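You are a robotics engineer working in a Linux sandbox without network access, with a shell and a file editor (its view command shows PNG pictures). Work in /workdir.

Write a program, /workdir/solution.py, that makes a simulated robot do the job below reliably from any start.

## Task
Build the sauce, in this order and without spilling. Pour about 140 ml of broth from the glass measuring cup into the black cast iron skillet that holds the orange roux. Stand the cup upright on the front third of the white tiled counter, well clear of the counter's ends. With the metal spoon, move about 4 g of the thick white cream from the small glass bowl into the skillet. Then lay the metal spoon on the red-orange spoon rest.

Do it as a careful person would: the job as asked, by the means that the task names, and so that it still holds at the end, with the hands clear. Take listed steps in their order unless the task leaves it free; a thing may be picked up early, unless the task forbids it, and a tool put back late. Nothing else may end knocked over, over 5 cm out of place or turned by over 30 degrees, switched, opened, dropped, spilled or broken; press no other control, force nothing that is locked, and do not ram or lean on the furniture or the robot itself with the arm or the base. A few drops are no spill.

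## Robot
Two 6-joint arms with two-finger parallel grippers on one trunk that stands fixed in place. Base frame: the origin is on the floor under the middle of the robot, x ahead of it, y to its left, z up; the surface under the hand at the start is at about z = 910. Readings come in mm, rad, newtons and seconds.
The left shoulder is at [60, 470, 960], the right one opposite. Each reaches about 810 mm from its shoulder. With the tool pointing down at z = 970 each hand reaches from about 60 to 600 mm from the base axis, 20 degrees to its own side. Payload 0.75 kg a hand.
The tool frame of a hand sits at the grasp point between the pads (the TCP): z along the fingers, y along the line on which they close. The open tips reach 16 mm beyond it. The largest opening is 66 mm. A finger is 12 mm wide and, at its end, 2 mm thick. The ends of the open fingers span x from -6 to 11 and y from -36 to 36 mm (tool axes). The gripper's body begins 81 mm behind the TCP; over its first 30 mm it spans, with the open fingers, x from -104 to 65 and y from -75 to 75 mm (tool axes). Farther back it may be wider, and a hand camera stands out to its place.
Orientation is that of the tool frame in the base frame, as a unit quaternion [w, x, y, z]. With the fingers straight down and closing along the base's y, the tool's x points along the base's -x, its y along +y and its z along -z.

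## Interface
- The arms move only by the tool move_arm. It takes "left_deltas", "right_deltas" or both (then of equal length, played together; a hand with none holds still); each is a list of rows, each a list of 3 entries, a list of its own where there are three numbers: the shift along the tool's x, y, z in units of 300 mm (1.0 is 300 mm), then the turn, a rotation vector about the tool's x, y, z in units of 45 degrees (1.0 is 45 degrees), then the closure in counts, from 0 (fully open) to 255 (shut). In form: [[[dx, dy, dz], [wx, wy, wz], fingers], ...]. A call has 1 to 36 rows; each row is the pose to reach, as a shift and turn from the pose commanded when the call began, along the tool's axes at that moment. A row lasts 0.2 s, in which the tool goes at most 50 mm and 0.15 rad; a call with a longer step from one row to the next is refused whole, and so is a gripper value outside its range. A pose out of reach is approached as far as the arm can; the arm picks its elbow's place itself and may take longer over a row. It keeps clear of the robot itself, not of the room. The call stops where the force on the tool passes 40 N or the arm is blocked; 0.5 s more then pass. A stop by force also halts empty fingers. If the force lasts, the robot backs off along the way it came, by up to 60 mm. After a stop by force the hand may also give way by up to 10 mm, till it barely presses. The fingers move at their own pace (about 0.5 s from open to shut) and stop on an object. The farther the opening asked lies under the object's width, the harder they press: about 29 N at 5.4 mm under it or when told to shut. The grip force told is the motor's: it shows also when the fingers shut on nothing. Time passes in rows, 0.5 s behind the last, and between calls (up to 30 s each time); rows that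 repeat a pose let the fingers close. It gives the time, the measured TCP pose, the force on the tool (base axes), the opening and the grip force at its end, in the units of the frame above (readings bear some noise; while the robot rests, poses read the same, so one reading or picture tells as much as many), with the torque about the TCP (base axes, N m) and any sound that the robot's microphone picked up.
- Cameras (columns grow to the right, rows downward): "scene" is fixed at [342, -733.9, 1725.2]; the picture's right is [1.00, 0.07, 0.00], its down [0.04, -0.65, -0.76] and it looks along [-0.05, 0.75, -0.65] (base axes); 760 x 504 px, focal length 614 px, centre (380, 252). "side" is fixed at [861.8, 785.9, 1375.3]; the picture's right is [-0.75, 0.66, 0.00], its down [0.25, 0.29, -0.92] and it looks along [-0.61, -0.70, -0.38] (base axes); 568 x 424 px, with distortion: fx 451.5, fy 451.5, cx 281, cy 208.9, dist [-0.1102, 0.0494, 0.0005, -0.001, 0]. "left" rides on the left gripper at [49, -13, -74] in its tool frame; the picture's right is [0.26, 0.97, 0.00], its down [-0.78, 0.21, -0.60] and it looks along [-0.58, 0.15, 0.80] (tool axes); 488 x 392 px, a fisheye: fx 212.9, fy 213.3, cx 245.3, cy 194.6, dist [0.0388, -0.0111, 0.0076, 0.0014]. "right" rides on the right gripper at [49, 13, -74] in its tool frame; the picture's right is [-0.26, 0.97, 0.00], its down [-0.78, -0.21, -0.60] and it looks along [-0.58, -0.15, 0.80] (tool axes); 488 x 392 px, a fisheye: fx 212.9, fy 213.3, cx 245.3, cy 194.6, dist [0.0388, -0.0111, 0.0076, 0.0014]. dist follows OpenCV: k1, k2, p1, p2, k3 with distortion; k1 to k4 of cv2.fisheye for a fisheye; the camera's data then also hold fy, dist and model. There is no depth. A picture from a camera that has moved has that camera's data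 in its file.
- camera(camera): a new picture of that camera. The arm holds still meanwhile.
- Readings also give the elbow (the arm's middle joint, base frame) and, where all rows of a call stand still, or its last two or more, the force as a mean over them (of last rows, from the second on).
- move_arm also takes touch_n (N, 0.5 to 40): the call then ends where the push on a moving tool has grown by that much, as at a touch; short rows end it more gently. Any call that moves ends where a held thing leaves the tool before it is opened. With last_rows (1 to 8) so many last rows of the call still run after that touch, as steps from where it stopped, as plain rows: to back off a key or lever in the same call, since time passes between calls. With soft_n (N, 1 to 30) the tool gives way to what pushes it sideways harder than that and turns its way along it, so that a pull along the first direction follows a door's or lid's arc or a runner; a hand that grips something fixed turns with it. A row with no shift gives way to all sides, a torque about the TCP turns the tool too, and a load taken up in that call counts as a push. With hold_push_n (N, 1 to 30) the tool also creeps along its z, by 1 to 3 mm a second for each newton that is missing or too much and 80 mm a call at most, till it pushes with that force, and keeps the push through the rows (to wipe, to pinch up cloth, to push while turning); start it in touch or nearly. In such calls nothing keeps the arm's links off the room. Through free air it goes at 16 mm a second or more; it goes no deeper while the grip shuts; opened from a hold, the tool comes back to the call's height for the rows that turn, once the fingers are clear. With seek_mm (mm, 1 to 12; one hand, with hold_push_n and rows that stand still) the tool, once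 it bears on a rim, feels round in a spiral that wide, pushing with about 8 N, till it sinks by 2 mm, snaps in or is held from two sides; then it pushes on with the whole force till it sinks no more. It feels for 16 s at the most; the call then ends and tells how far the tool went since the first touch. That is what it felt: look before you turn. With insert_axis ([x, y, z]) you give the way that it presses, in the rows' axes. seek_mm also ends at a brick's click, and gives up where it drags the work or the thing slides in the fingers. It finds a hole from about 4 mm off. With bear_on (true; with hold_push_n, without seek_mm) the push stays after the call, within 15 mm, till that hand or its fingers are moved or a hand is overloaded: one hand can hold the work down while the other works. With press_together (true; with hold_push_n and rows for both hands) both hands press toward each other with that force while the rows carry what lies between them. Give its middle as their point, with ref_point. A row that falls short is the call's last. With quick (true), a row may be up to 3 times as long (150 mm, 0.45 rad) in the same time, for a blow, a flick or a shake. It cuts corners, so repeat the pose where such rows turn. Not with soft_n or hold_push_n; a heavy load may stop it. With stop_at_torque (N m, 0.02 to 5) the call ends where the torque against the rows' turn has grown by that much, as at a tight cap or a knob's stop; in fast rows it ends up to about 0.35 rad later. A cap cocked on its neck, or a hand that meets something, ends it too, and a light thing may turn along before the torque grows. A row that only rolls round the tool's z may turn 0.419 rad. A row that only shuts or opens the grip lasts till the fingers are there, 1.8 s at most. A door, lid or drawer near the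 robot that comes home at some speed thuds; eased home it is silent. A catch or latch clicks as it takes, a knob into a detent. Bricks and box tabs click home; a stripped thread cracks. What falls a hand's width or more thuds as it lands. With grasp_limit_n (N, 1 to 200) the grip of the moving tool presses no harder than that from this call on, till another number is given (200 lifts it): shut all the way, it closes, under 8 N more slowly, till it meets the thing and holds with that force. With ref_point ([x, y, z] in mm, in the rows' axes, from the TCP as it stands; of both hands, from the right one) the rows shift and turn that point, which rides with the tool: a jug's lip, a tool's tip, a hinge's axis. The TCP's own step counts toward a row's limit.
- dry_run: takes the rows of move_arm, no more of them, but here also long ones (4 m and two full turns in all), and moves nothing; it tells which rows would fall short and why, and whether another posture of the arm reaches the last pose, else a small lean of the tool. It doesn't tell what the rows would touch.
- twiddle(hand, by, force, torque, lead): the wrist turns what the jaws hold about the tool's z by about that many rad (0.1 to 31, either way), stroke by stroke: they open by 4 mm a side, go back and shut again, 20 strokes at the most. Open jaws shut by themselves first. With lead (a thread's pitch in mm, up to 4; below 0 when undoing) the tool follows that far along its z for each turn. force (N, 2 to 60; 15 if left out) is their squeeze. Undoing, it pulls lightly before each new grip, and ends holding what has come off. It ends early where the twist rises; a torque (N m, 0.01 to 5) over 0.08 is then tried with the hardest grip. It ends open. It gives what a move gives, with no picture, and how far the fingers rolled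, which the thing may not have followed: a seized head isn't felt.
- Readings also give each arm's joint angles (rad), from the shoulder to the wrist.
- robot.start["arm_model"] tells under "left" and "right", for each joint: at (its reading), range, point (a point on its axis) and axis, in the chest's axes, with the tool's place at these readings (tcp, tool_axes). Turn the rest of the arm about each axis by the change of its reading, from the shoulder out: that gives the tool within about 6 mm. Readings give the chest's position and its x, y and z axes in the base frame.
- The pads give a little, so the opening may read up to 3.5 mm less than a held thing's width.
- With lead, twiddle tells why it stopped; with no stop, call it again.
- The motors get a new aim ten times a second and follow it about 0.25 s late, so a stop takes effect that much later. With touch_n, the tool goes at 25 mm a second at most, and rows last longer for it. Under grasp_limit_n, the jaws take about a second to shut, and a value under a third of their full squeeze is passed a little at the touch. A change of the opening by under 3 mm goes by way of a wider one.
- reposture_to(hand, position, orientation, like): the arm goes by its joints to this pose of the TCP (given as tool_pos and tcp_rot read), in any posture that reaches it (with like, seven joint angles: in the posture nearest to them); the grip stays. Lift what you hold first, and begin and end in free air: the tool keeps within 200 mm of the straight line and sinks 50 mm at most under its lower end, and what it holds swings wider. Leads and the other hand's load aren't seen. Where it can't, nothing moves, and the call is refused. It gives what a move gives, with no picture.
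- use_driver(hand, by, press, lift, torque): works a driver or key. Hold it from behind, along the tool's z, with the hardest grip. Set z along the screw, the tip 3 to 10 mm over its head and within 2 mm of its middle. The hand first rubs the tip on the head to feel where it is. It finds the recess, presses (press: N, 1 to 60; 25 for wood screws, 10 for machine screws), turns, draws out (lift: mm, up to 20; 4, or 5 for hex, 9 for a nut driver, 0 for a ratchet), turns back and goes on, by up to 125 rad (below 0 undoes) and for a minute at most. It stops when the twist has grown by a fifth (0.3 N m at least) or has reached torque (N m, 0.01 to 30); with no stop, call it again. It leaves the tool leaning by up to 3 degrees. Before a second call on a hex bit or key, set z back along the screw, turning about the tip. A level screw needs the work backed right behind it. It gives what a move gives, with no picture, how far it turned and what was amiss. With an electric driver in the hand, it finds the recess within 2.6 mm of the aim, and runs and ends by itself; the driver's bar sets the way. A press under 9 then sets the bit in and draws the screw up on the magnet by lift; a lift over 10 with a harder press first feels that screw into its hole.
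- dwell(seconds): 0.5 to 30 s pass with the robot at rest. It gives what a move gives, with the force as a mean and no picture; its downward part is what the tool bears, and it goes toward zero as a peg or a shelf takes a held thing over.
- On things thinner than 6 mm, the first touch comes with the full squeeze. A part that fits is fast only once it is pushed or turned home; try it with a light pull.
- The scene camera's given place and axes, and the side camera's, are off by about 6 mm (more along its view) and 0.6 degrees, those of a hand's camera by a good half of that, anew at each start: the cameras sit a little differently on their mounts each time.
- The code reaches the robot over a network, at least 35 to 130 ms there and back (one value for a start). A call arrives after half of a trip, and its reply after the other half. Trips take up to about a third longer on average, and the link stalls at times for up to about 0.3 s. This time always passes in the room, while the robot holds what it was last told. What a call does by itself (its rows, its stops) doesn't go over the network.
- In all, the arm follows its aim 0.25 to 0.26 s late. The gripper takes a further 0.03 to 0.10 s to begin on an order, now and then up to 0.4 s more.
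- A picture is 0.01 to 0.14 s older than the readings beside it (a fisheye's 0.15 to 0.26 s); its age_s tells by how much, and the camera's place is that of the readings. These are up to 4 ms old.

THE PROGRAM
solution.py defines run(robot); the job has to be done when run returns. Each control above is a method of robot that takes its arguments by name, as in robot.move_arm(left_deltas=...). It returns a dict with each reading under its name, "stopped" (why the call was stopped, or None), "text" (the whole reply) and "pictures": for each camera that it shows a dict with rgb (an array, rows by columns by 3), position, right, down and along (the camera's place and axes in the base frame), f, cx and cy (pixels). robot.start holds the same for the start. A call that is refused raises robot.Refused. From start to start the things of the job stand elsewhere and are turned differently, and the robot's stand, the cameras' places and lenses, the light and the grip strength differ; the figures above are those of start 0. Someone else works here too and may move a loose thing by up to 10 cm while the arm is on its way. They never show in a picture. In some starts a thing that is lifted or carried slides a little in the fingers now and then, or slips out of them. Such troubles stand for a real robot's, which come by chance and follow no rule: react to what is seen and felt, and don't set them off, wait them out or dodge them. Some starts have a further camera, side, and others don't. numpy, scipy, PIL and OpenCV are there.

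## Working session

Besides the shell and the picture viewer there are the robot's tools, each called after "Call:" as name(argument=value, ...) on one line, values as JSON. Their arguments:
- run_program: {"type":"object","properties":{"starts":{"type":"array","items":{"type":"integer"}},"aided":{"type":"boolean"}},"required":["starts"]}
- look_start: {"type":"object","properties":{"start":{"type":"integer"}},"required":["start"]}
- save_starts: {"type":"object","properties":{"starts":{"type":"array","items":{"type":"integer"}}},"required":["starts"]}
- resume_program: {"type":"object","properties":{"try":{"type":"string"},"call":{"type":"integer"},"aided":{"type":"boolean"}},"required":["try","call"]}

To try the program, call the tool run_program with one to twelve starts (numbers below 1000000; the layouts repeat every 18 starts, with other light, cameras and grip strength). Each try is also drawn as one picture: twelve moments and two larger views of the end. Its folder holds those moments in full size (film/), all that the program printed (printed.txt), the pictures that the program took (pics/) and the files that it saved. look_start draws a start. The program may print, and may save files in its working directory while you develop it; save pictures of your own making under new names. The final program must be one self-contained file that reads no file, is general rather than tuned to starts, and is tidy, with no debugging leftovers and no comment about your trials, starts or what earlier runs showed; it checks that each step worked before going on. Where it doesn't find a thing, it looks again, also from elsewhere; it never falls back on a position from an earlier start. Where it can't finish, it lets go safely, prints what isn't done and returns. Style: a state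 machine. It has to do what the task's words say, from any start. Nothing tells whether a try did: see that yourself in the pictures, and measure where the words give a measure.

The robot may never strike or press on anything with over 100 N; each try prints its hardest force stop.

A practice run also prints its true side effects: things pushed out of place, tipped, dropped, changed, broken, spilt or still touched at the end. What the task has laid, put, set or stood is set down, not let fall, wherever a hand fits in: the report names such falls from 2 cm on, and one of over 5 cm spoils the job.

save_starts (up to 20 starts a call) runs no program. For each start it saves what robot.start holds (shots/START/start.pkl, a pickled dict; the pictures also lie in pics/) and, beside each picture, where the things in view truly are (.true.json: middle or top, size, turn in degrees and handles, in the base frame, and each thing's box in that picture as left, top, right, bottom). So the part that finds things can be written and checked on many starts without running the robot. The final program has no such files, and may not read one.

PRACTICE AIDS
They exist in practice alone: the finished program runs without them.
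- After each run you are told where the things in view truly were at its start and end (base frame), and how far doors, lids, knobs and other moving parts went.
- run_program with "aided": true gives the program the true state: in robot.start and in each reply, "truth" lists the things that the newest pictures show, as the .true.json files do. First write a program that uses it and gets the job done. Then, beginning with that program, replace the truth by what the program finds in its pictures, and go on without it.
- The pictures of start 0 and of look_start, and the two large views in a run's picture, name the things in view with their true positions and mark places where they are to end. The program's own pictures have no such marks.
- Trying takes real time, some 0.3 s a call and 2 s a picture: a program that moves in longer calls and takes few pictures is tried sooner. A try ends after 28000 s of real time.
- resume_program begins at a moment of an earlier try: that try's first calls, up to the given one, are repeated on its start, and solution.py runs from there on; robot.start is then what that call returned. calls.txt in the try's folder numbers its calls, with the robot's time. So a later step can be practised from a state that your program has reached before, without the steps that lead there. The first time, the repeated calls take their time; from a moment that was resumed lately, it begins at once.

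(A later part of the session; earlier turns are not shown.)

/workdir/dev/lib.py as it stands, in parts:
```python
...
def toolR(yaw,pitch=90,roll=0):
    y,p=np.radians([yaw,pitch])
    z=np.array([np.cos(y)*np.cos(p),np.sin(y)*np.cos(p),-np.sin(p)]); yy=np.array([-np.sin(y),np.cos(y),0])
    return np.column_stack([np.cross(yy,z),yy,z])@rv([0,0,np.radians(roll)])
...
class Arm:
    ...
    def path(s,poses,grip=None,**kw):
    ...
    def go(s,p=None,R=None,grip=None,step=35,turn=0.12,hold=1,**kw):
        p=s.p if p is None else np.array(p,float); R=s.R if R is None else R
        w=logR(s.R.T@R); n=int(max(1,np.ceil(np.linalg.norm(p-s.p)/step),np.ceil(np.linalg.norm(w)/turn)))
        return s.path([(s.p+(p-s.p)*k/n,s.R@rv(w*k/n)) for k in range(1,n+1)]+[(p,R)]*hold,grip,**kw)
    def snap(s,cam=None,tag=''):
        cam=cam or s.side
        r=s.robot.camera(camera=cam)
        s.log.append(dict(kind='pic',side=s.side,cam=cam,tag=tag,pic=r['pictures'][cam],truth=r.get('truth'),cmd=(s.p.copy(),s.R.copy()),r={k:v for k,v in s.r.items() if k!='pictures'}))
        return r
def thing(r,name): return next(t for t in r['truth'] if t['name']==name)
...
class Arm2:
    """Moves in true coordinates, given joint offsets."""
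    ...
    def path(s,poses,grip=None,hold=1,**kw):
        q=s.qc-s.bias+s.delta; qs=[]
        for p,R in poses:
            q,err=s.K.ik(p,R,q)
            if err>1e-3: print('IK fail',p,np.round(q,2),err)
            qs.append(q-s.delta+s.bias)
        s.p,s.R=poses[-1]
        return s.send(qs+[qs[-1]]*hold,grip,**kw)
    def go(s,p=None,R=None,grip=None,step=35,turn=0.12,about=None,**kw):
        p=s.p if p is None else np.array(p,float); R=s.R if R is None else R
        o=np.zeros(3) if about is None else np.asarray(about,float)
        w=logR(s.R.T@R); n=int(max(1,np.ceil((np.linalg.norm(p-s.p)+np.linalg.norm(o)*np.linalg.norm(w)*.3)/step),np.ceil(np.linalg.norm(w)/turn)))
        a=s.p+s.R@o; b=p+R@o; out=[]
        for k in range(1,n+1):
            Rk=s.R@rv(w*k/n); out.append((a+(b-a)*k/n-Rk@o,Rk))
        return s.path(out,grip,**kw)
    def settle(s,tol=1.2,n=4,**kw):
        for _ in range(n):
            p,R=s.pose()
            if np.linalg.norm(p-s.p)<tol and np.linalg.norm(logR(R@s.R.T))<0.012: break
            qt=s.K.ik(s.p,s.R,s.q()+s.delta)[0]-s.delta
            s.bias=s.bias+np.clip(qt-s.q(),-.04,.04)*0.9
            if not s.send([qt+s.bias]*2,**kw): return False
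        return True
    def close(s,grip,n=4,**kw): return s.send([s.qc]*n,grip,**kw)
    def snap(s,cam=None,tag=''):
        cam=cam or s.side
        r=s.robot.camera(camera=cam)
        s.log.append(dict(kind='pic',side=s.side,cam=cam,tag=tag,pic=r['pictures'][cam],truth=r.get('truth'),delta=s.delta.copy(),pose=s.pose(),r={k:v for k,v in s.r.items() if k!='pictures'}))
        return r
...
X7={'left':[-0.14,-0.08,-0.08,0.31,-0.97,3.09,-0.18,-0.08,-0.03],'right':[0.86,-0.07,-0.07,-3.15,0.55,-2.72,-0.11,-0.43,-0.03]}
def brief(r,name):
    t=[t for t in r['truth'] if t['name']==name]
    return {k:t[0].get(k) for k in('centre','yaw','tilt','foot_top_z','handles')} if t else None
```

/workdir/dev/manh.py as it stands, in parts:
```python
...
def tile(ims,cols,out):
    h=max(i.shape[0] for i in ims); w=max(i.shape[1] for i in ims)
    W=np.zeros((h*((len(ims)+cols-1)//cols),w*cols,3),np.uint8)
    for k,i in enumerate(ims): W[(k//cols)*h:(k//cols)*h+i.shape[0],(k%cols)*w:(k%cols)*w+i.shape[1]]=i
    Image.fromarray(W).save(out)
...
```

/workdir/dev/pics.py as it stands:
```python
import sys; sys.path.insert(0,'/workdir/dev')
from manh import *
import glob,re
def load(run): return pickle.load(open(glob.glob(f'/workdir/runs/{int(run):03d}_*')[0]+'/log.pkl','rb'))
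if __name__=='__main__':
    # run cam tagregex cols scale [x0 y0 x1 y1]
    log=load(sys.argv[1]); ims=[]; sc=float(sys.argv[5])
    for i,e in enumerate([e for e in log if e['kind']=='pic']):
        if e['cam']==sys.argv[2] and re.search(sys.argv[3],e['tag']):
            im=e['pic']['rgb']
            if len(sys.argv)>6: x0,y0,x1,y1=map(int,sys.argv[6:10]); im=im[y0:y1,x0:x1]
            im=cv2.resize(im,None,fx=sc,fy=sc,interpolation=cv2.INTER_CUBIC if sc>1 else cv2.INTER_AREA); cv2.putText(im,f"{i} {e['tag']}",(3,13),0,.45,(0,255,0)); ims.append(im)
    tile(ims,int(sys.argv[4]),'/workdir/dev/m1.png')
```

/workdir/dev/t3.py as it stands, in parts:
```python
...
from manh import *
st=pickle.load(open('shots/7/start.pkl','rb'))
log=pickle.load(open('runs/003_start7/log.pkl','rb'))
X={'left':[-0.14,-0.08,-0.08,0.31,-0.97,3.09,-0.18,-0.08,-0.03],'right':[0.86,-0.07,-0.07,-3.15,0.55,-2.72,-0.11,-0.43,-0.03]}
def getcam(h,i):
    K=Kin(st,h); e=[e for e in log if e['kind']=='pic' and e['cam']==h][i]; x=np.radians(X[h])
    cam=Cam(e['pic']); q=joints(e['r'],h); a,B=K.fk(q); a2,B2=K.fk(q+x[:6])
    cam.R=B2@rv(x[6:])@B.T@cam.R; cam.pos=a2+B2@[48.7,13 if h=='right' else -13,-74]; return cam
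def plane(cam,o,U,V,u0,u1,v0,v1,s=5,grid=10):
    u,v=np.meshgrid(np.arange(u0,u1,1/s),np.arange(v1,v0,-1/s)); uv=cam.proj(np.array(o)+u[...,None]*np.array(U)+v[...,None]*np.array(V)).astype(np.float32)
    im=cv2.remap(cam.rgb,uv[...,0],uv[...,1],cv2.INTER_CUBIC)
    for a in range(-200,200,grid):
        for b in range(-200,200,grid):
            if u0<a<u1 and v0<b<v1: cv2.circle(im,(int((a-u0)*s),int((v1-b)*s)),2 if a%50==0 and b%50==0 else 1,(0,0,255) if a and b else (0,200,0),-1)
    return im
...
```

```bash
cd /workdir; cut -c1-190 runs/005_start7/printed.txt | head -36;  python3 dev/pics.py 5 left '.' 4 1.2 80 0 400 220
```

```text
t=3.2 l aim [ 240.   20. 1060.] err [0.5 1.5 5.2] rot [ 0.1 -0.6  0.3] lag [  4  -7  -7 -19  15  12] F [1.4, -0.5, 6.8] T [0.42, 0.2, 0.09] w 65.9 g 0.0 q [ 1.26 -0.03  1.79 -0.27  0.64  0.3
t=11.3 r aim [ 344.5 -235.5  955.9] err [-0.9 -0.7 -2.3] rot [-0.1  0.3 -0.5] lag [ -1  -4   8 -18   6  18] F [-9.3, -8.8, -3.5] T [0.22, -0.26, -0.08] w 32.1 g 0.2 q [ 0.64 -0.18  2.24  0.1
t=12.3 r aim [ 344.5 -235.5  955.9] err [-0.7 -0.2 -1.8] rot [-0.2  0.1 -0.1] lag [  1  -2  11 -21   4  21] F [-5.8, -6.6, -1.1] T [-0.18, 0.4, 0.01] w 32.1 g 0.5 q [ 0.64 -0.18  2.24  0.17 
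t=14.6 r aim [ 344.5 -235.5  955.9] err [ 0.2  1.2 -0.3] rot [ 0.  -0.1  0.6] lag [-1 -1  6 -9  4 -2] F [-6.9, -3.8, -1.5] T [-0.01, -0.18, -0.11] w 3.8 g 32.4 q [ 0.64 -0.18  2.23  0.18  0.
shut 60 {'centre': [372.0, -205.0, 959.0], 'yaw': -136.0, 'tilt': 0, 'foot_top_z': [910.0, 1008.0], 'handles': [[331.0, -246.0, 965.0]]}
t=17.6 r aim [ 344.5 -235.5  985.9] err [ -2.2  -0.3 -18.1] rot [-1.8  2.1  0.2] lag [  4  36  17 -23   5  21] F [4.0, 1.6, -16.2] T [0.09, -0.04, -0.05] w 3.5 g 31.9 q [ 0.64 -0.19  2.18  0
lift {'centre': [370.0, -206.0, 968.0], 'yaw': -136.0, 'tilt': 4, 'foot_top_z': [914.0, 1021.0], 'handles': [[329.0, -246.0, 978.0]]}
t=20.2 r aim [ 344.5 -235.5 1010.9] err [ -0.7   2.2 -18.9] rot [-1.6  1.9  0.8] lag [  3  40  17 -12  -3   3] F [2.7, 2.8, -15.8] T [-0.03, -0.08, 0.0] w 3.5 g 31.5 q [ 0.64 -0.21  2.12  0.
lift {'centre': [371.0, -203.0, 992.0], 'yaw': -135.0, 'tilt': 4, 'foot_top_z': [939.0, 1046.0], 'handles': [[331.0, -243.0, 1002.0]]}
lift2 {'centre': [373.0, -203.0, 997.0], 'yaw': -135.0, 'tilt': 3, 'foot_top_z': [945.0, 1050.0], 'handles': [[332.0, -243.0, 1007.0]]}
t=40.1 r aim [ 344.5 -235.5  955.9] err [1.  2.4 1.3] rot [ 0.1 -0.4  0.6] lag [  1  -2   3 -13   1   4] F [-4.0, -3.2, 1.8] T [0.04, 0.07, 0.15] w 3.5 g 31.8 q [ 0.64 -0.18  2.23  0.18  0.5
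t=54.8 r aim [ 344.  -232.   959.3] err [-0.5  0.5 -1. ] rot [0.  0.3 0.2] lag [ -1  -4   9 -19   3  14] F [-10.1, -6.7, -2.0] T [0.08, -0.25, -0.17] w 32.7 g 0.3 q [ 0.64 -0.26  2.42  0.45 
t=56.9 r aim [ 344.  -232.   959.3] err [-0.   0.4 -0.8] rot [-0.2  0.1  0.3] lag [  0  -3   6 -38   5  28] F [-8.0, -7.0, 0.2] T [0.02, 0.0, -0.11] w 4.6 g 32.2 q [ 0.64 -0.26  2.41  0.43  
shut 45 {'centre': [374.0, -201.0, 959.0], 'yaw': -136.0, 'tilt': 0, 'foot_top_z': [910.0, 1008.0], 'handles': [[333.0, -240.0, 965.0]]}
t=59.9 r aim [ 344.  -232.   989.3] err [ -1.7  -0.1 -20. ] rot [-1.9  2.2  0.3] lag [  3  38  19 -38  -4  28] F [3.3, 3.0, -16.7] T [-0.02, -0.02, -0.11] w 4.6 g 32.0 q [ 0.64 -0.28  2.37  
lift {'centre': [372.0, -201.0, 967.0], 'yaw': -136.0, 'tilt': 3, 'foot_top_z': [914.0, 1019.0], 'handles': [[331.0, -240.0, 976.0]]}
t=62.6 r aim [ 344.  -232.  1014.3] err [ -1.7   2.3 -19.8] rot [-1.6  2.5  0.7] lag [  3  39  16 -20   2  14] F [2.2, 3.9, -16.7] T [-0.08, -0.12, -0.09] w 5.4 g 32.3 q [ 0.64 -0.32  2.3   
lift {'centre': [372.0, -198.0, 968.0], 'yaw': -136.0, 'tilt': 9, 'foot_top_z': [910.0, 1027.0], 'handles': [[332.0, -237.0, 984.0]]}
lift2 {'centre': [373.0, -197.0, 973.0], 'yaw': -136.0, 'tilt': 9, 'foot_top_z': [915.0, 1032.0], 'handles': [[333.0, -236.0, 988.0]]}
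t=82.5 r aim [ 344.  -232.   959.3] err [ 5.6  5.4 17.7] rot [ 2.  -2.1  0. ] lag [  0 -26 -14  -6  -5   5] F [-3.5, -5.6, 16.6] T [-0.17, 0.22, 0.16] w 5.4 g 32.1 q [ 0.64 -0.28  2.39  0.46
t=94.1 r aim [ 356.8 -218.3  956.6] err [ 0.3 -1.  -0.7] rot [-0.3  0.2 -0.2] lag [ -4  -2   5 -23   7  18] F [-9.5, -8.5, -2.1] T [0.18, -0.18, -0.1] w 32.7 g 0.7 q [ 0.66 -0.17  2.27  0.2 
t=95.1 r aim [ 356.8 -218.3  956.6] err [ 0.1  0.7 -0.1] rot [0.  0.  0.2] lag [ -4  -1   4 -16   7   9] F [-5.6, -4.6, 0.4] T [-0.25, 0.26, 0.03] w 32.7 g 0.4 q [ 0.66 -0.17  2.27  0.22  0.
t=97.2 r aim [ 356.8 -218.3  956.6] err [0.7 1.4 0.4] rot [ 0.4 -0.1  0.1] lag [-4  0  4 -8  2  3] F [-3.6, -4.1, 3.7] T [-0.36, 0.44, 0.14] w 4.1 g 31.9 q [ 0.66 -0.17  2.27  0.22  0.37 -0.
shut 52 {'centre': [386.0, -186.0, 959.0], 'yaw': -136.0, 'tilt': 0, 'foot_top_z': [910.0, 1008.0], 'handles': [[345.0, -226.0, 965.0]]}
t=100.2 r aim [ 356.8 -218.3  986.6] err [ -3.1   0.2 -20.2] rot [-1.9  2.1  0.1] lag [  4  38  17 -33   3  29] F [3.8, 1.5, -17.8] T [0.03, 0.0, -0.05] w 4.1 g 32.1 q [ 0.67 -0.18  2.22  0.
lift {'centre': [382.0, -187.0, 966.0], 'yaw': -136.0, 'tilt': 3, 'foot_top_z': [914.0, 1018.0], 'handles': [[342.0, -227.0, 975.0]]}
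t=102.9 r aim [ 356.8 -218.3 1011.6] err [ -2.6   1.6 -21. ] rot [-1.8  2.1  0.4] lag [  5  39  20 -25  -1  18] F [3.8, 2.0, -16.8] T [0.06, 0.0, -0.1] w 4.1 g 31.8 q [ 0.67 -0.21  2.17  0.1
lift {'centre': [383.0, -186.0, 990.0], 'yaw': -135.0, 'tilt': 3, 'foot_top_z': [938.0, 1042.0], 'handles': [[342.0, -226.0, 999.0]]}
lift2 {'centre': [383.0, -185.0, 996.0], 'yaw': -135.0, 'tilt': 2, 'foot_top_z': [944.0, 1047.0], 'handles': [[343.0, -225.0, 1004.0]]}
t=122.6 r aim [ 356.8 -218.3  956.6] err [0.  3.1 0.7] rot [0.2 0.1 0.6] lag [ -2   2  -1   1   8 -10] F [-0.1, 0.8, 3.9] T [-0.24, 0.4, 0.14] w 4.1 g 32.2 q [ 0.66 -0.16  2.27  0.23  0.38 -
t=134.3 r aim [ 362.  -208.   956.8] err [-1.2 -0.8 -2.2] rot [-0.4  0.3 -0.2] lag [  1  -3  11 -18   1  18] F [-6.3, -6.3, -0.2] T [-0.22, 0.23, 0.01] w 32.1 g 0.2 q [ 0.69 -0.03  2.02  0.1
t=135.3 r aim [ 362.  -208.   956.8] err [0.2 0.6 0.3] rot [ 0.1 -0.   0. ] lag [  1  -2   9 -16   0  16] F [-9.3, -8.3, -3.4] T [0.17, -0.31, -0.03] w 32.1 g 0.2 q [ 0.68 -0.03  2.01  0.1  
t=137.4 r aim [ 362.  -208.   956.8] err [0.5 1.4 0.8] rot [ 0.1 -0.2  0.3] lag [  3  -1   7 -16   0  13] F [-2.1, -2.2, 1.5] T [-0.29, 0.24, 0.02] w 8.4 g 32.2 q [ 0.68 -0.03  2.01  0.1   0
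shut 68 {'centre': [391.0, -176.0, 959.0], 'yaw': -136.0, 'tilt': 0, 'foot_top_z': [910.0, 1007.0], 'handles': [[350.0, -216.0, 965.0]]}
t=140.4 r aim [ 362.  -208.   986.8] err [  0.3   2.1 -14.1] rot [-1.2  1.4  0.6] lag [  4  34  10 -15  -3   8] F [2.5, 2.3, -11.7] T [0.14, -0.24, 0.01] w 3.0 g 32.1 q [ 0.69 -0.03  1.95  0
lift {'centre': [389.0, -177.0, 964.0], 'yaw': -135.0, 'tilt': 8, 'foot_top_z': [907.0, 1021.0], 'handles': [[349.0, -216.0, 978.0]]}
```

View /workdir/dev/m1.png

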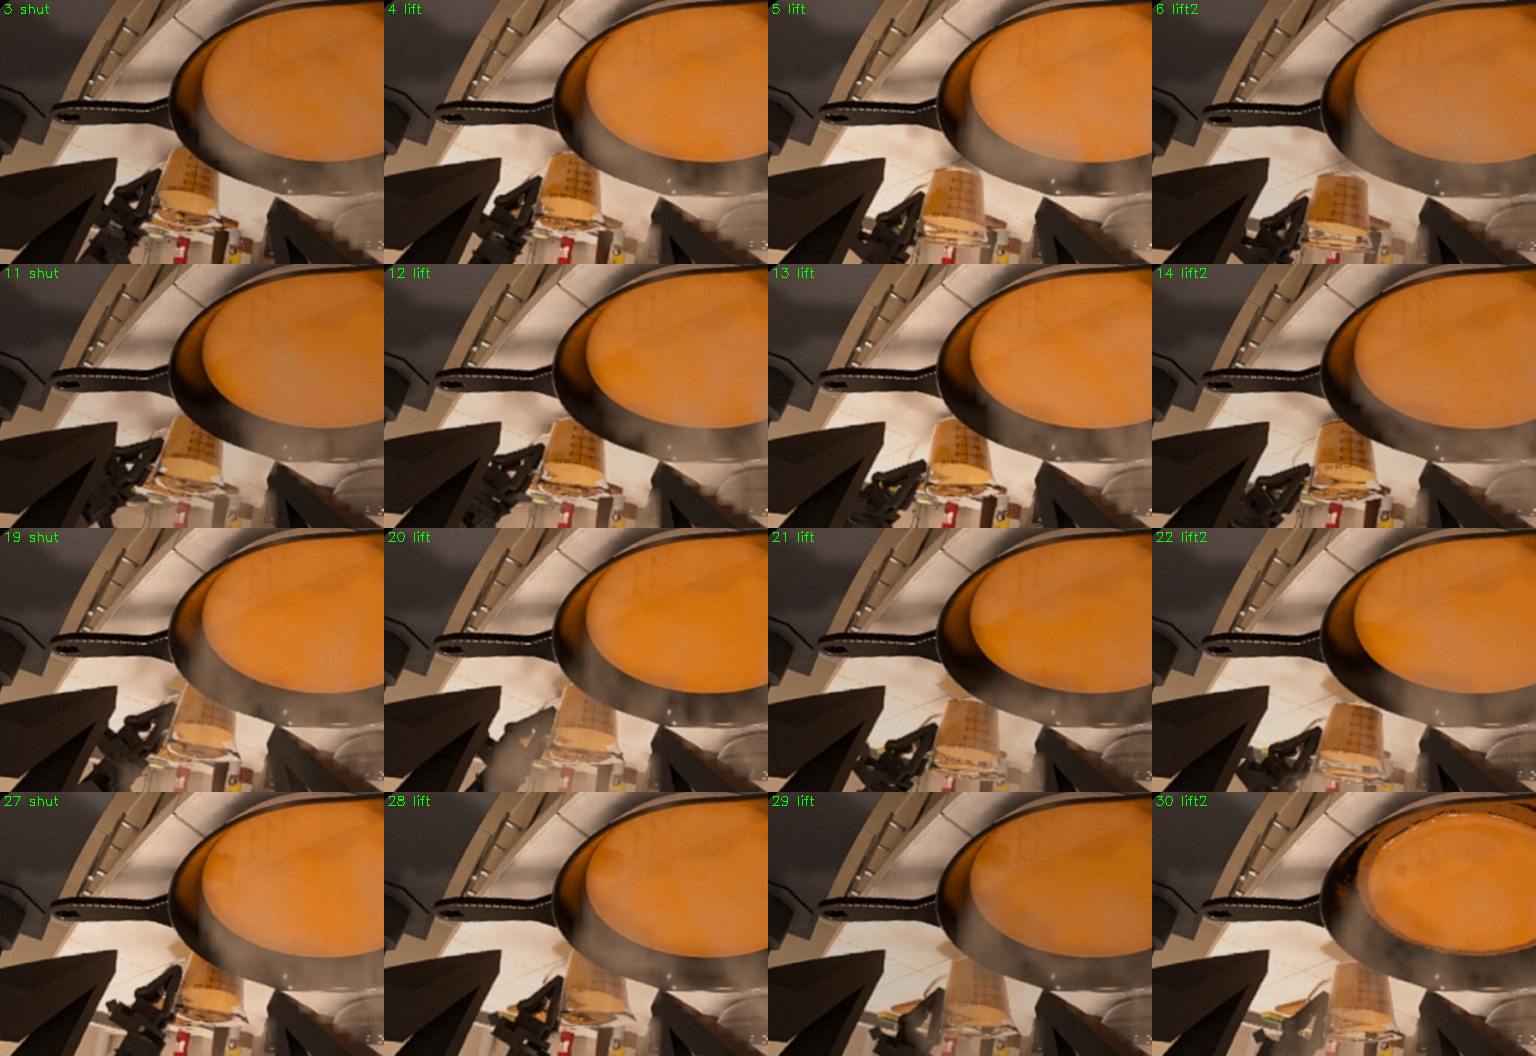

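```bash
cd /workdir; python3 dev/pics.py 5 right 'shut|lift2' 4 1.3 100 10 400 280; stat -c '%y %n' runs/00*/solution.py runs/00*/film.png
```

```text
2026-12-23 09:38:37.977293187 +0000 runs/002_start0/solution.py
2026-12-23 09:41:18.701925945 +0000 runs/003_start7/solution.py
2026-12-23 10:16:23.671914600 +0000 runs/004_start7/solution.py
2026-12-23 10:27:21.498598597 +0000 runs/005_start7/solution.py
1970-01-01 00:00:00.000000000 +0000 runs/002_start0/film.png
1970-01-01 00:00:00.000000000 +0000 runs/003_start7/film.png
1970-01-01 00:00:00.000000000 +0000 runs/004_start7/film.png
1970-01-01 00:00:00.000000000 +0000 runs/005_start7/film.png
```

View /workdir/dev/m1.png

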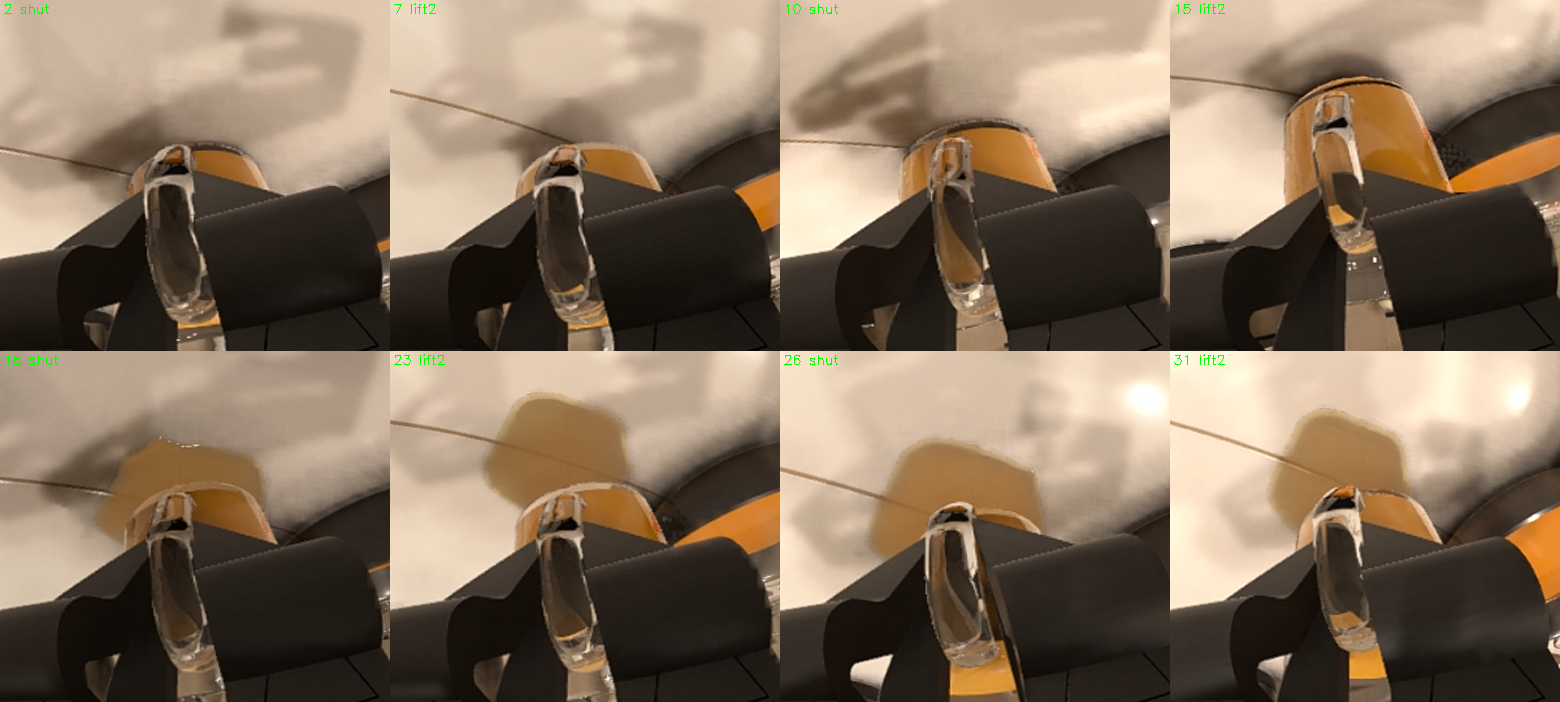

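```bash
cd /workdir; cat > solution.py <<'E'
import sys,time; sys.path.insert(0,'/workdir/dev')
from lib import *
def run(robot):
    log=[]; t0=time.time()
    try:
        A=Arm2(robot,'right',log,X7['right']); L=Arm2(robot,'left',log,X7['left'])
        pitch,hx,hz=57,-37,31
        t=thing(robot.start,'measuring cup'); yaw=t['yaw']+180
        d=np.array([np.cos(np.radians(yaw)),np.sin(np.radians(yaw)),0]); c=np.array(t['centre'][:2]+[910])+d*8
        R=toolR(yaw,pitch); p=c+d*hx+[0,0,hz]-R@[0,0,16]
        lip=R.T@(c+d*56+[0,0,96]-p)
        A.go(p-R[:,2]*80+[0,0,20]-d*10,R,grip=130,quiet=True); A.go(p-d*14,step=15,quiet=True); A.settle(quiet=True); A.snap(tag='pre')
        A.go(p,step=5,quiet=True); A.settle(n=2,quiet=True)
        A.close(255,6,quiet=True); r=A.snap(tag='shut')
        L.go([150,90,1090],toolR(-35,40),quiet=True)
        A.go(p+[0,0,90],step=5,hold=3); A.settle(tol=4,n=2); r=A.snap(tag='lift'); print('lift',brief(r,'measuring cup'))
        sk=np.array([362,12,0.]); y2=62; d2=np.array([np.cos(np.radians(y2)),np.sin(np.radians(y2)),0])
        def at(th):
            Rk=toolR(y2,pitch+th); a=np.radians(th)
            return sk-d2*15+[0,0,978+96*np.cos(a)-19*np.sin(a)]-Rk@lip,Rk
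        A.go(*at(0),step=10,turn=.03,quiet=True)
        for th in(20,26,32,38,42,45):
            A.go(*at(th),step=5,turn=.02,about=lip,hold=10); r=A.snap(tag=f't{th}'); print(th,brief(r,'measuring cup')); L.snap(tag=f't{th}')
            if th in(32,45): A.snap('scene',tag=f't{th}'); A.snap('side',tag=f't{th}')
        A.r=robot.dwell(seconds=6); r=A.snap(tag='t45b'); print(brief(r,'measuring cup')); L.snap(tag='t45b')
        A.go(*at(0),step=8,turn=.04,about=lip,hold=3); r=A.snap(tag='up'); L.snap(tag='up')
        A.go(p+[0,0,90],R,step=10,turn=.03); A.go(p+[0,0,15],step=8,hold=3); A.go(p-[0,0,15],step=3,touch_n=8)
        r=A.snap(tag='down'); print('down',brief(r,'measuring cup'))
        A.close(130); A.go(A.p-R[:,2]*50-d*10,step=15,quiet=True); A.snap(tag='side'); A.go(A.p+[0,0,60],quiet=True)
        A.go(c+[0,0,160]-d*10,toolR(45,90),grip=0,quiet=True); A.snap(tag='top'); A.snap('scene',tag='end')
        A.go(c+[0,0,70]-np.array([0,90,0]),toolR(90,40),grip=0,quiet=True); A.snap(tag='scale')
        A.go([330,-430,1150],toolR(0),quiet=True)
    finally:
        pickle.dump(log,open('log.pkl','wb')); print('wall',time.time()-t0)
E
```

```text
(no output)
```

Call:
run_program(starts=[7], aided=true)

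```text
start 7: the program ran to its end; ended at 86 s after 57 calls; force stops 0; side effects: none; picture: runs/006_start7/film.png
truly, at the start (base frame, mm): measuring cup middle [370.0, -210.0, 959.0], turned -135.0 degrees; cast iron skillet middle [315.0, -35.0, 935.0], turned -135.0 degrees; front counter top [350.0, -120.0, 910.0], turned -90.0 degrees; spoon middle [365.0, 367.0, 919.0], turned 167.0 degrees; prep bowl middle [380.0, 210.0, 932.0], turned -90.0 degrees; spoon rest middle [360.0, 485.0, 917.0], turned -90.0 degrees; roasted chilli middle [546.0, -441.0, 938.0], turned -52.0 degrees; roasted chilli middle [543.0, -546.0, 938.0], turned 50.0 degrees; roasted chilli middle [616.0, -461.0, 939.0], turned -110.0 degrees; roasted chilli middle [609.0, -575.0, 938.0], turned 125.0 degrees; wooden board middle [615.0, -565.0, 919.0], turned -89.0 degrees; sausage half slice middle [656.0, 362.0, 935.0], turned -178.0 degrees; sausage slice middle [645.0, 427.0, 935.0], turned -23.0 degrees; top drawer middle [455.0, 430.0, 780.0], slid to 0.0 (shut 0.0, open 475.0); shrimp piece middle [670.0, 295.0, 936.0], turned 179.0 degrees; sausage half slice middle [661.0, 406.0, 934.0], turned 100.0 degrees
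truly, at the end (base frame, mm): measuring cup middle [378.0, -206.0, 959.0], turned -136.0 degrees; cast iron skillet middle [315.0, -35.0, 935.0], turned -135.0 degrees; front counter top [350.0, -120.0, 910.0], turned -90.0 degrees; spoon middle [365.0, 367.0, 919.0], turned 167.0 degrees; prep bowl middle [380.0, 210.0, 932.0], turned -90.0 degrees; spoon rest middle [360.0, 485.0, 917.0], turned -90.0 degrees; roasted chilli middle [546.0, -441.0, 938.0], turned -52.0 degrees; roasted chilli middle [543.0, -546.0, 938.0], turned 50.0 degrees; roasted chilli middle [616.0, -461.0, 939.0], turned -110.0 degrees; roasted chilli middle [609.0, -575.0, 938.0], turned 125.0 degrees; wooden board middle [615.0, -565.0, 919.0], turned -89.0 degrees; roasted chilli middle [684.0, -439.0, 936.0], turned -78.0 degrees; cooker dial middle [668.0, -224.0, 977.0], turned to 0.0 degrees (shut 0.0, open 120.0); roasted chilli middle [678.0, -562.0, 937.0], turned 68.0 degrees
truly, parts that move: top drawer slides from 0 (shut) to 475 (open) mm: 0 at the start, 0 to 0 on the way, 0 at the end; cooker dial turns from 0 (shut) to 120 (open) degrees: 0 at the start, 0 to 0 on the way, 0 at the end
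.6 g 32.1 q [ 0.97  0.25  1.21  0.06  1.63 -0.05] 
32 {'centre': [320.0, -68.0, 1054.0], 'yaw': -119.0, 'tilt': 33, 'foot_top_z': [978.0, 1130.0], 'handles': [[298.0, -108.0, 1090.0]]}
t=43.5 r aim [ 302.4 -100.1 1063.9] err [ 0.4 -2.  13.6] rot [ 1.9 -0.7  0.3] lag [  2  13   8 -11   4   1] F [-10.4, -14.7, -13.6] T [0.1, 0.0, -0.03] w 4.6 g 32.0 q [ 0.97  0.34  1.05  0.05  1.79 -0.05] 
38 {'centre': [318.0, -69.0, 1055.0], 'yaw': -118.0, 'tilt': 39, 'foot_top_z': [977.0, 1133.0], 'handles': [[299.0, -105.0, 1096.0]]}
t=47.1 r aim [ 303.3  -98.5 1066.4] err [ 0.9 -0.4 13.2] rot [ 1.9 -0.6  0.4] lag [  3  22  -6 -11   9   2] F [-11.1, -16.6, -14.9] T [0.05, -0.12, 0.01] w 4.6 g 32.7 q [ 0.98  0.42  0.93  0.05  1.91 -0.05] 
42 {'centre': [319.0, -67.0, 1055.0], 'yaw': -118.0, 'tilt': 43, 'foot_top_z': [976.0, 1134.0], 'handles': [[301.0, -100.0, 1098.0]]}
t=50.4 r aim [ 304.1  -97.  1067.9] err [ 0.8 -1.6 13.4] rot [ 2.2 -0.6  0.4] lag [ 1 16  4 -8  3 -1] F [-1.4, -1.5, -3.1] T [-0.36, 0.32, 0.07] w 4.6 g 32.0 q [ 0.98  0.47  0.84  0.05  1.99 -0.06] 
45 {'centre': [319.0, -67.0, 1055.0], 'yaw': -118.0, 'tilt': 46, 'foot_top_z': [975.0, 1135.0], 'handles': [[303.0, -99.0, 1100.0]]}
{'centre': [319.0, -67.0, 1054.0], 'yaw': -118.0, 'tilt': 46, 'foot_top_z': [974.0, 1134.0], 'handles': [[303.0, -98.0, 1099.0]]}
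t=62.8 r aim [ 307.2  -91.1 1022.4] err [2.8 1.6 1. ] rot [ 0.1 -0.1 -0.2] lag [  6  46   6 -19   5  13] F [9.9, 13.3, -3.9] T [-0.44, 0.22, -0.01] w 4.6 g 32.0 q [ 0.95 -0.01  1.82  0.15  0.75 -0.12] 
t=67.0 r aim [ 343.3 -236.7 1044.4] err [2.2 0.9 7.9] rot [ 0.8 -1.2  0. ] lag [  7  30   6 -18  -1   9] F [12.8, 9.1, -2.6] T [0.01, -0.15, -0.03] w 4.6 g 31.6 q [ 0.63 -0.32  2.05  0.16  0.81 -0.14] 
t=70.2 r aim [ 343.3 -236.7  969.4] err [ 2.9 -0.2 18.5] rot [ 1.8 -2.1 -0.3] lag [  2   0   5 -14   7   9] F [-1.0, -0.1, 3.1] T [-0.42, 0.48, 0.08] w 4.6 g 32.2 q [ 0.63 -0.27  2.24  0.2   0.55 -0.19] 
t=73.0 r aim [ 343.3 -236.7  939.4] err [ 4.7 -0.1 19.3] rot [ 1.6 -2.  -0.2] lag [ -1  -1   0 -12  17   2] F [0.2, -0.7, 2.3] T [-0.39, 0.49, 0.09] w 4.6 g 31.6 q [ 0.62 -0.22  2.3   0.23  0.45 -0.23] 
down {'centre': [376.0, -207.0, 962.0], 'yaw': -136.0, 'tilt': 0, 'foot_top_z': [913.0, 1011.0], 'handles': [[335.0, -247.0, 969.0]]}
t=74.7 r aim [ 343.3 -236.7  939.4] err [ 7.2  0.6 20.5] rot [ 1.9 -2.7 -0.8] lag [  1   0   0 -29   1  26] F [0.9, 1.1, -0.3] T [0.09, -0.28, -0.05] w 32.7 g 0.1 q [ 0.63 -0.22  2.3   0.22  0.43 -0.21] 
wall 600.261801481247
```

```bash
cd /workdir; cut -c1-190 runs/006_start7/printed.txt | head -12;  python3 dev/pics.py 6 right '.' 4 0.9; cp dev/m1.png dev/m2.png; python3 dev/pics.py 6 left '.' 4 1.3 100 20 400 260
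```

```text
t=18.9 r aim [ 343.3 -236.7 1044.4] err [ -0.    1.8 -20.1] rot [-1.8  2.2  0.1] lag [  5  34  23 -18  -5   9] F [2.9, 3.1, -16.5] T [-0.05, -0.09, 0.0] w 4.9 g 32.2 q [ 0.64 -0.27  2.07  0.
t=20.0 r aim [ 343.3 -236.7 1044.4] err [-0.5  1.6 -2.9] rot [-0.5  0.7  0.1] lag [  9  40  15 -19   6  13] F [2.4, 2.4, -16.3] T [0.09, 0.01, -0.09] w 4.9 g 32.0 q [ 0.64 -0.3   2.06  0.15 
t=20.9 r aim [ 343.3 -236.7 1044.4] err [ 0.5 -0.6  3.4] rot [ 0.1 -0.3  0. ] lag [  7  35  10 -20  10  10] F [9.5, 6.6, -6.0] T [-0.31, 0.58, 0.07] w 4.9 g 32.2 q [ 0.63 -0.32  2.06  0.15  
lift {'centre': [372.0, -207.0, 1050.0], 'yaw': -135.0, 'tilt': 2, 'foot_top_z': [999.0, 1101.0], 'handles': [[331.0, -247.0, 1059.0]]}
t=31.2 r aim [ 301.8 -101.2 1048. ] err [-0.5 -2.9 14. ] rot [ 1.7 -1.1  0.1] lag [  5   6  18 -16   0   7] F [-7.9, -12.3, -12.2] T [0.05, 0.09, 0.01] w 4.9 g 32.3 q [ 0.96  0.09  1.48  0.0
20 {'centre': [319.0, -67.0, 1051.0], 'yaw': -118.0, 'tilt': 21, 'foot_top_z': [982.0, 1119.0], 'handles': [[295.0, -112.0, 1077.0]]}
t=35.3 r aim [ 301.4 -101.9 1054.2] err [-0.2 -2.4 12.8] rot [ 1.8 -0.8  0.2] lag [  3   9  18 -11  -1   3] F [-8.1, -13.0, -13.3] T [0.03, 0.04, 0.01] w 4.6 g 32.1 q [ 0.96  0.16  1.35  0.0
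26 {'centre': [319.0, -68.0, 1052.0], 'yaw': -118.0, 'tilt': 27, 'foot_top_z': [979.0, 1124.0], 'handles': [[296.0, -111.0, 1083.0]]}
t=39.3 r aim [ 301.6 -101.5 1059.5] err [ 1.  -1.8 13.3] rot [ 1.9 -1.1  0.1] lag [  4  12  12 -16  -2   6] F [-9.1, -14.3, -13.7] T [0.06, 0.08, 0.06] w 4.6 g 32.1 q [ 0.97  0.25  1.21  0.0
32 {'centre': [320.0, -68.0, 1054.0], 'yaw': -119.0, 'tilt': 33, 'foot_top_z': [978.0, 1130.0], 'handles': [[298.0, -108.0, 1090.0]]}
t=43.5 r aim [ 302.4 -100.1 1063.9] err [ 0.4 -2.  13.6] rot [ 1.9 -0.7  0.3] lag [  2  13   8 -11   4   1] F [-10.4, -14.7, -13.6] T [0.1, 0.0, -0.03] w 4.6 g 32.0 q [ 0.97  0.34  1.05  0.0
38 {'centre': [318.0, -69.0, 1055.0], 'yaw': -118.0, 'tilt': 39, 'foot_top_z': [977.0, 1133.0], 'handles': [[299.0, -105.0, 1096.0]]}
```

View /workdir/dev/m2.png

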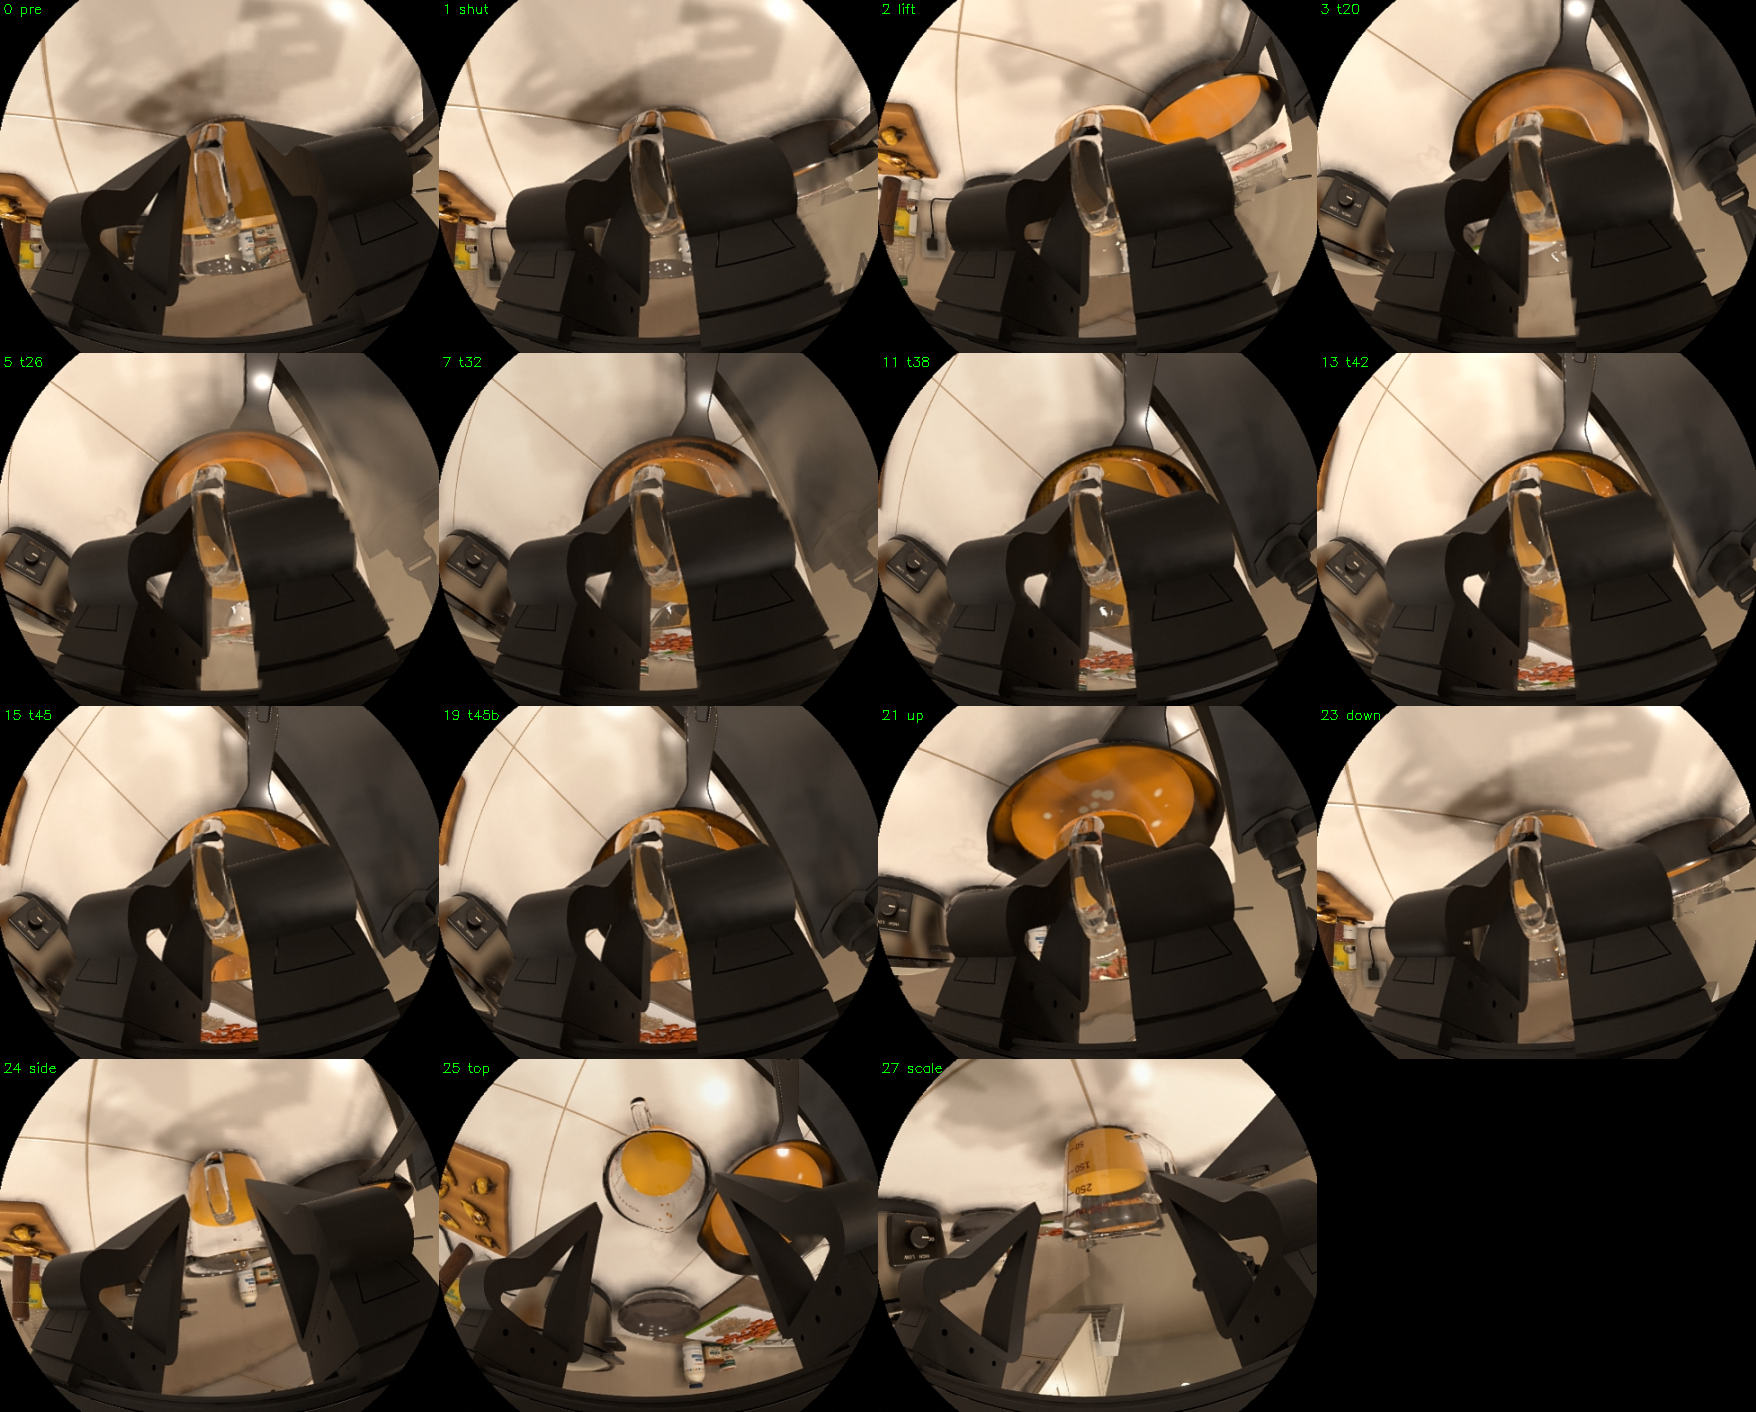

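View /workdir/dev/m1.png

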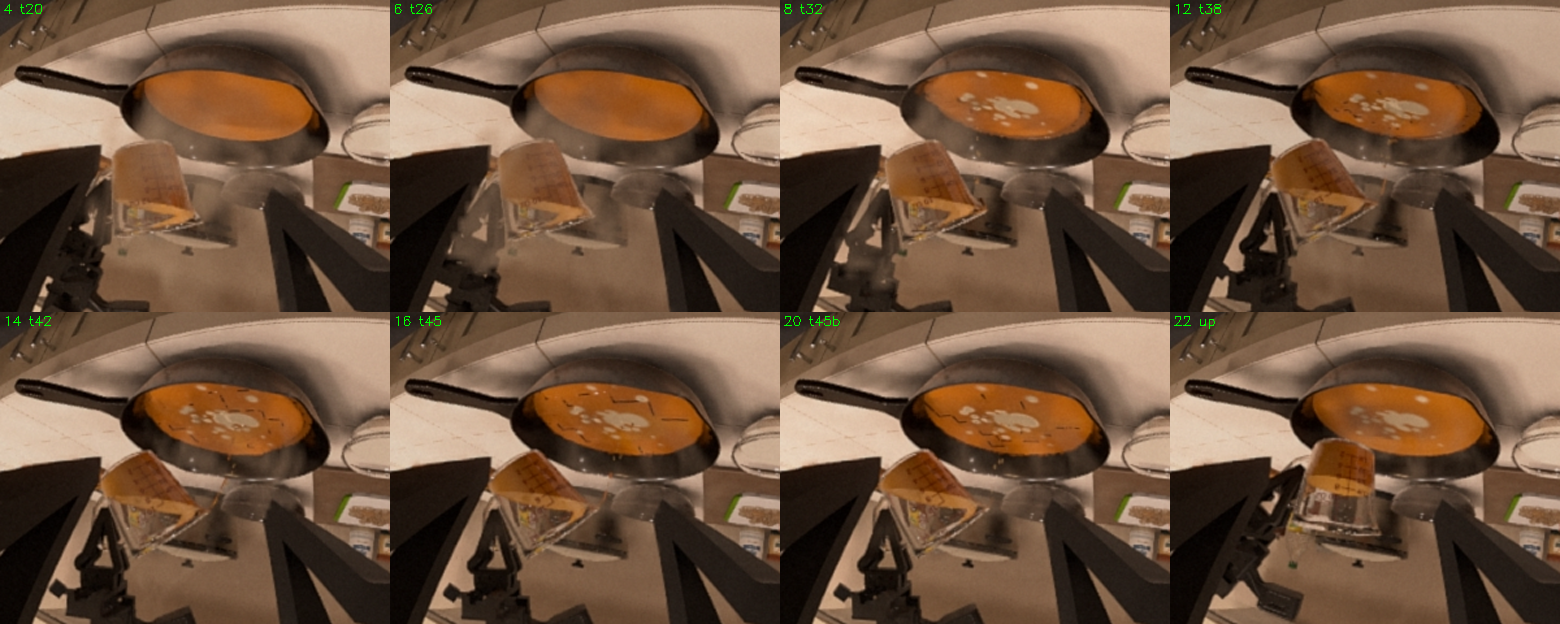

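```bash
cd /workdir; cat > dev/t4.py <<'E'
from t3 import *
a=np.radians(167); d=np.array([np.cos(a),np.sin(a),0]); n=np.array([-d[1],d[0],0]); c=np.array([365,367,910.])
ims=[plane(getcam('left',6),c+[0,0,10],d,n,-110,110,-30,30,s=6),plane(getcam('left',7),c+[0,0,10],d,n,-110,110,-30,30,s=6),plane(getcam('left',8),c,d,[0,0,1],-110,110,-25,35,s=6),plane(getcam('left',4),c+[0,0,10],d,n,-110,110,-30,30,s=6)]
tile(ims,1,'dev/m1.png')
E
cd dev; sed -i "s#'shots/7#'/workdir/shots/7#; s#'runs/003#'/workdir/runs/003#" t3.py; cd ..; PYTHONPATH=dev python3 dev/t4.py
```

```text
Traceback (most recent call last):
  File "/workdir/dev/t4.py", line 1, in <module>
    from t3 import *
  File "/workdir/dev/t3.py", line 2, in <module>
    from manh import *
  File "/workdir/dev/manh.py", line 2, in <module>
    from lib import *
  File "/workdir/dev/lib.py", line 1, in <module>
    import numpy as np, pickle, os, json, cv2
ModuleNotFoundError: No module named 'cv2'
```

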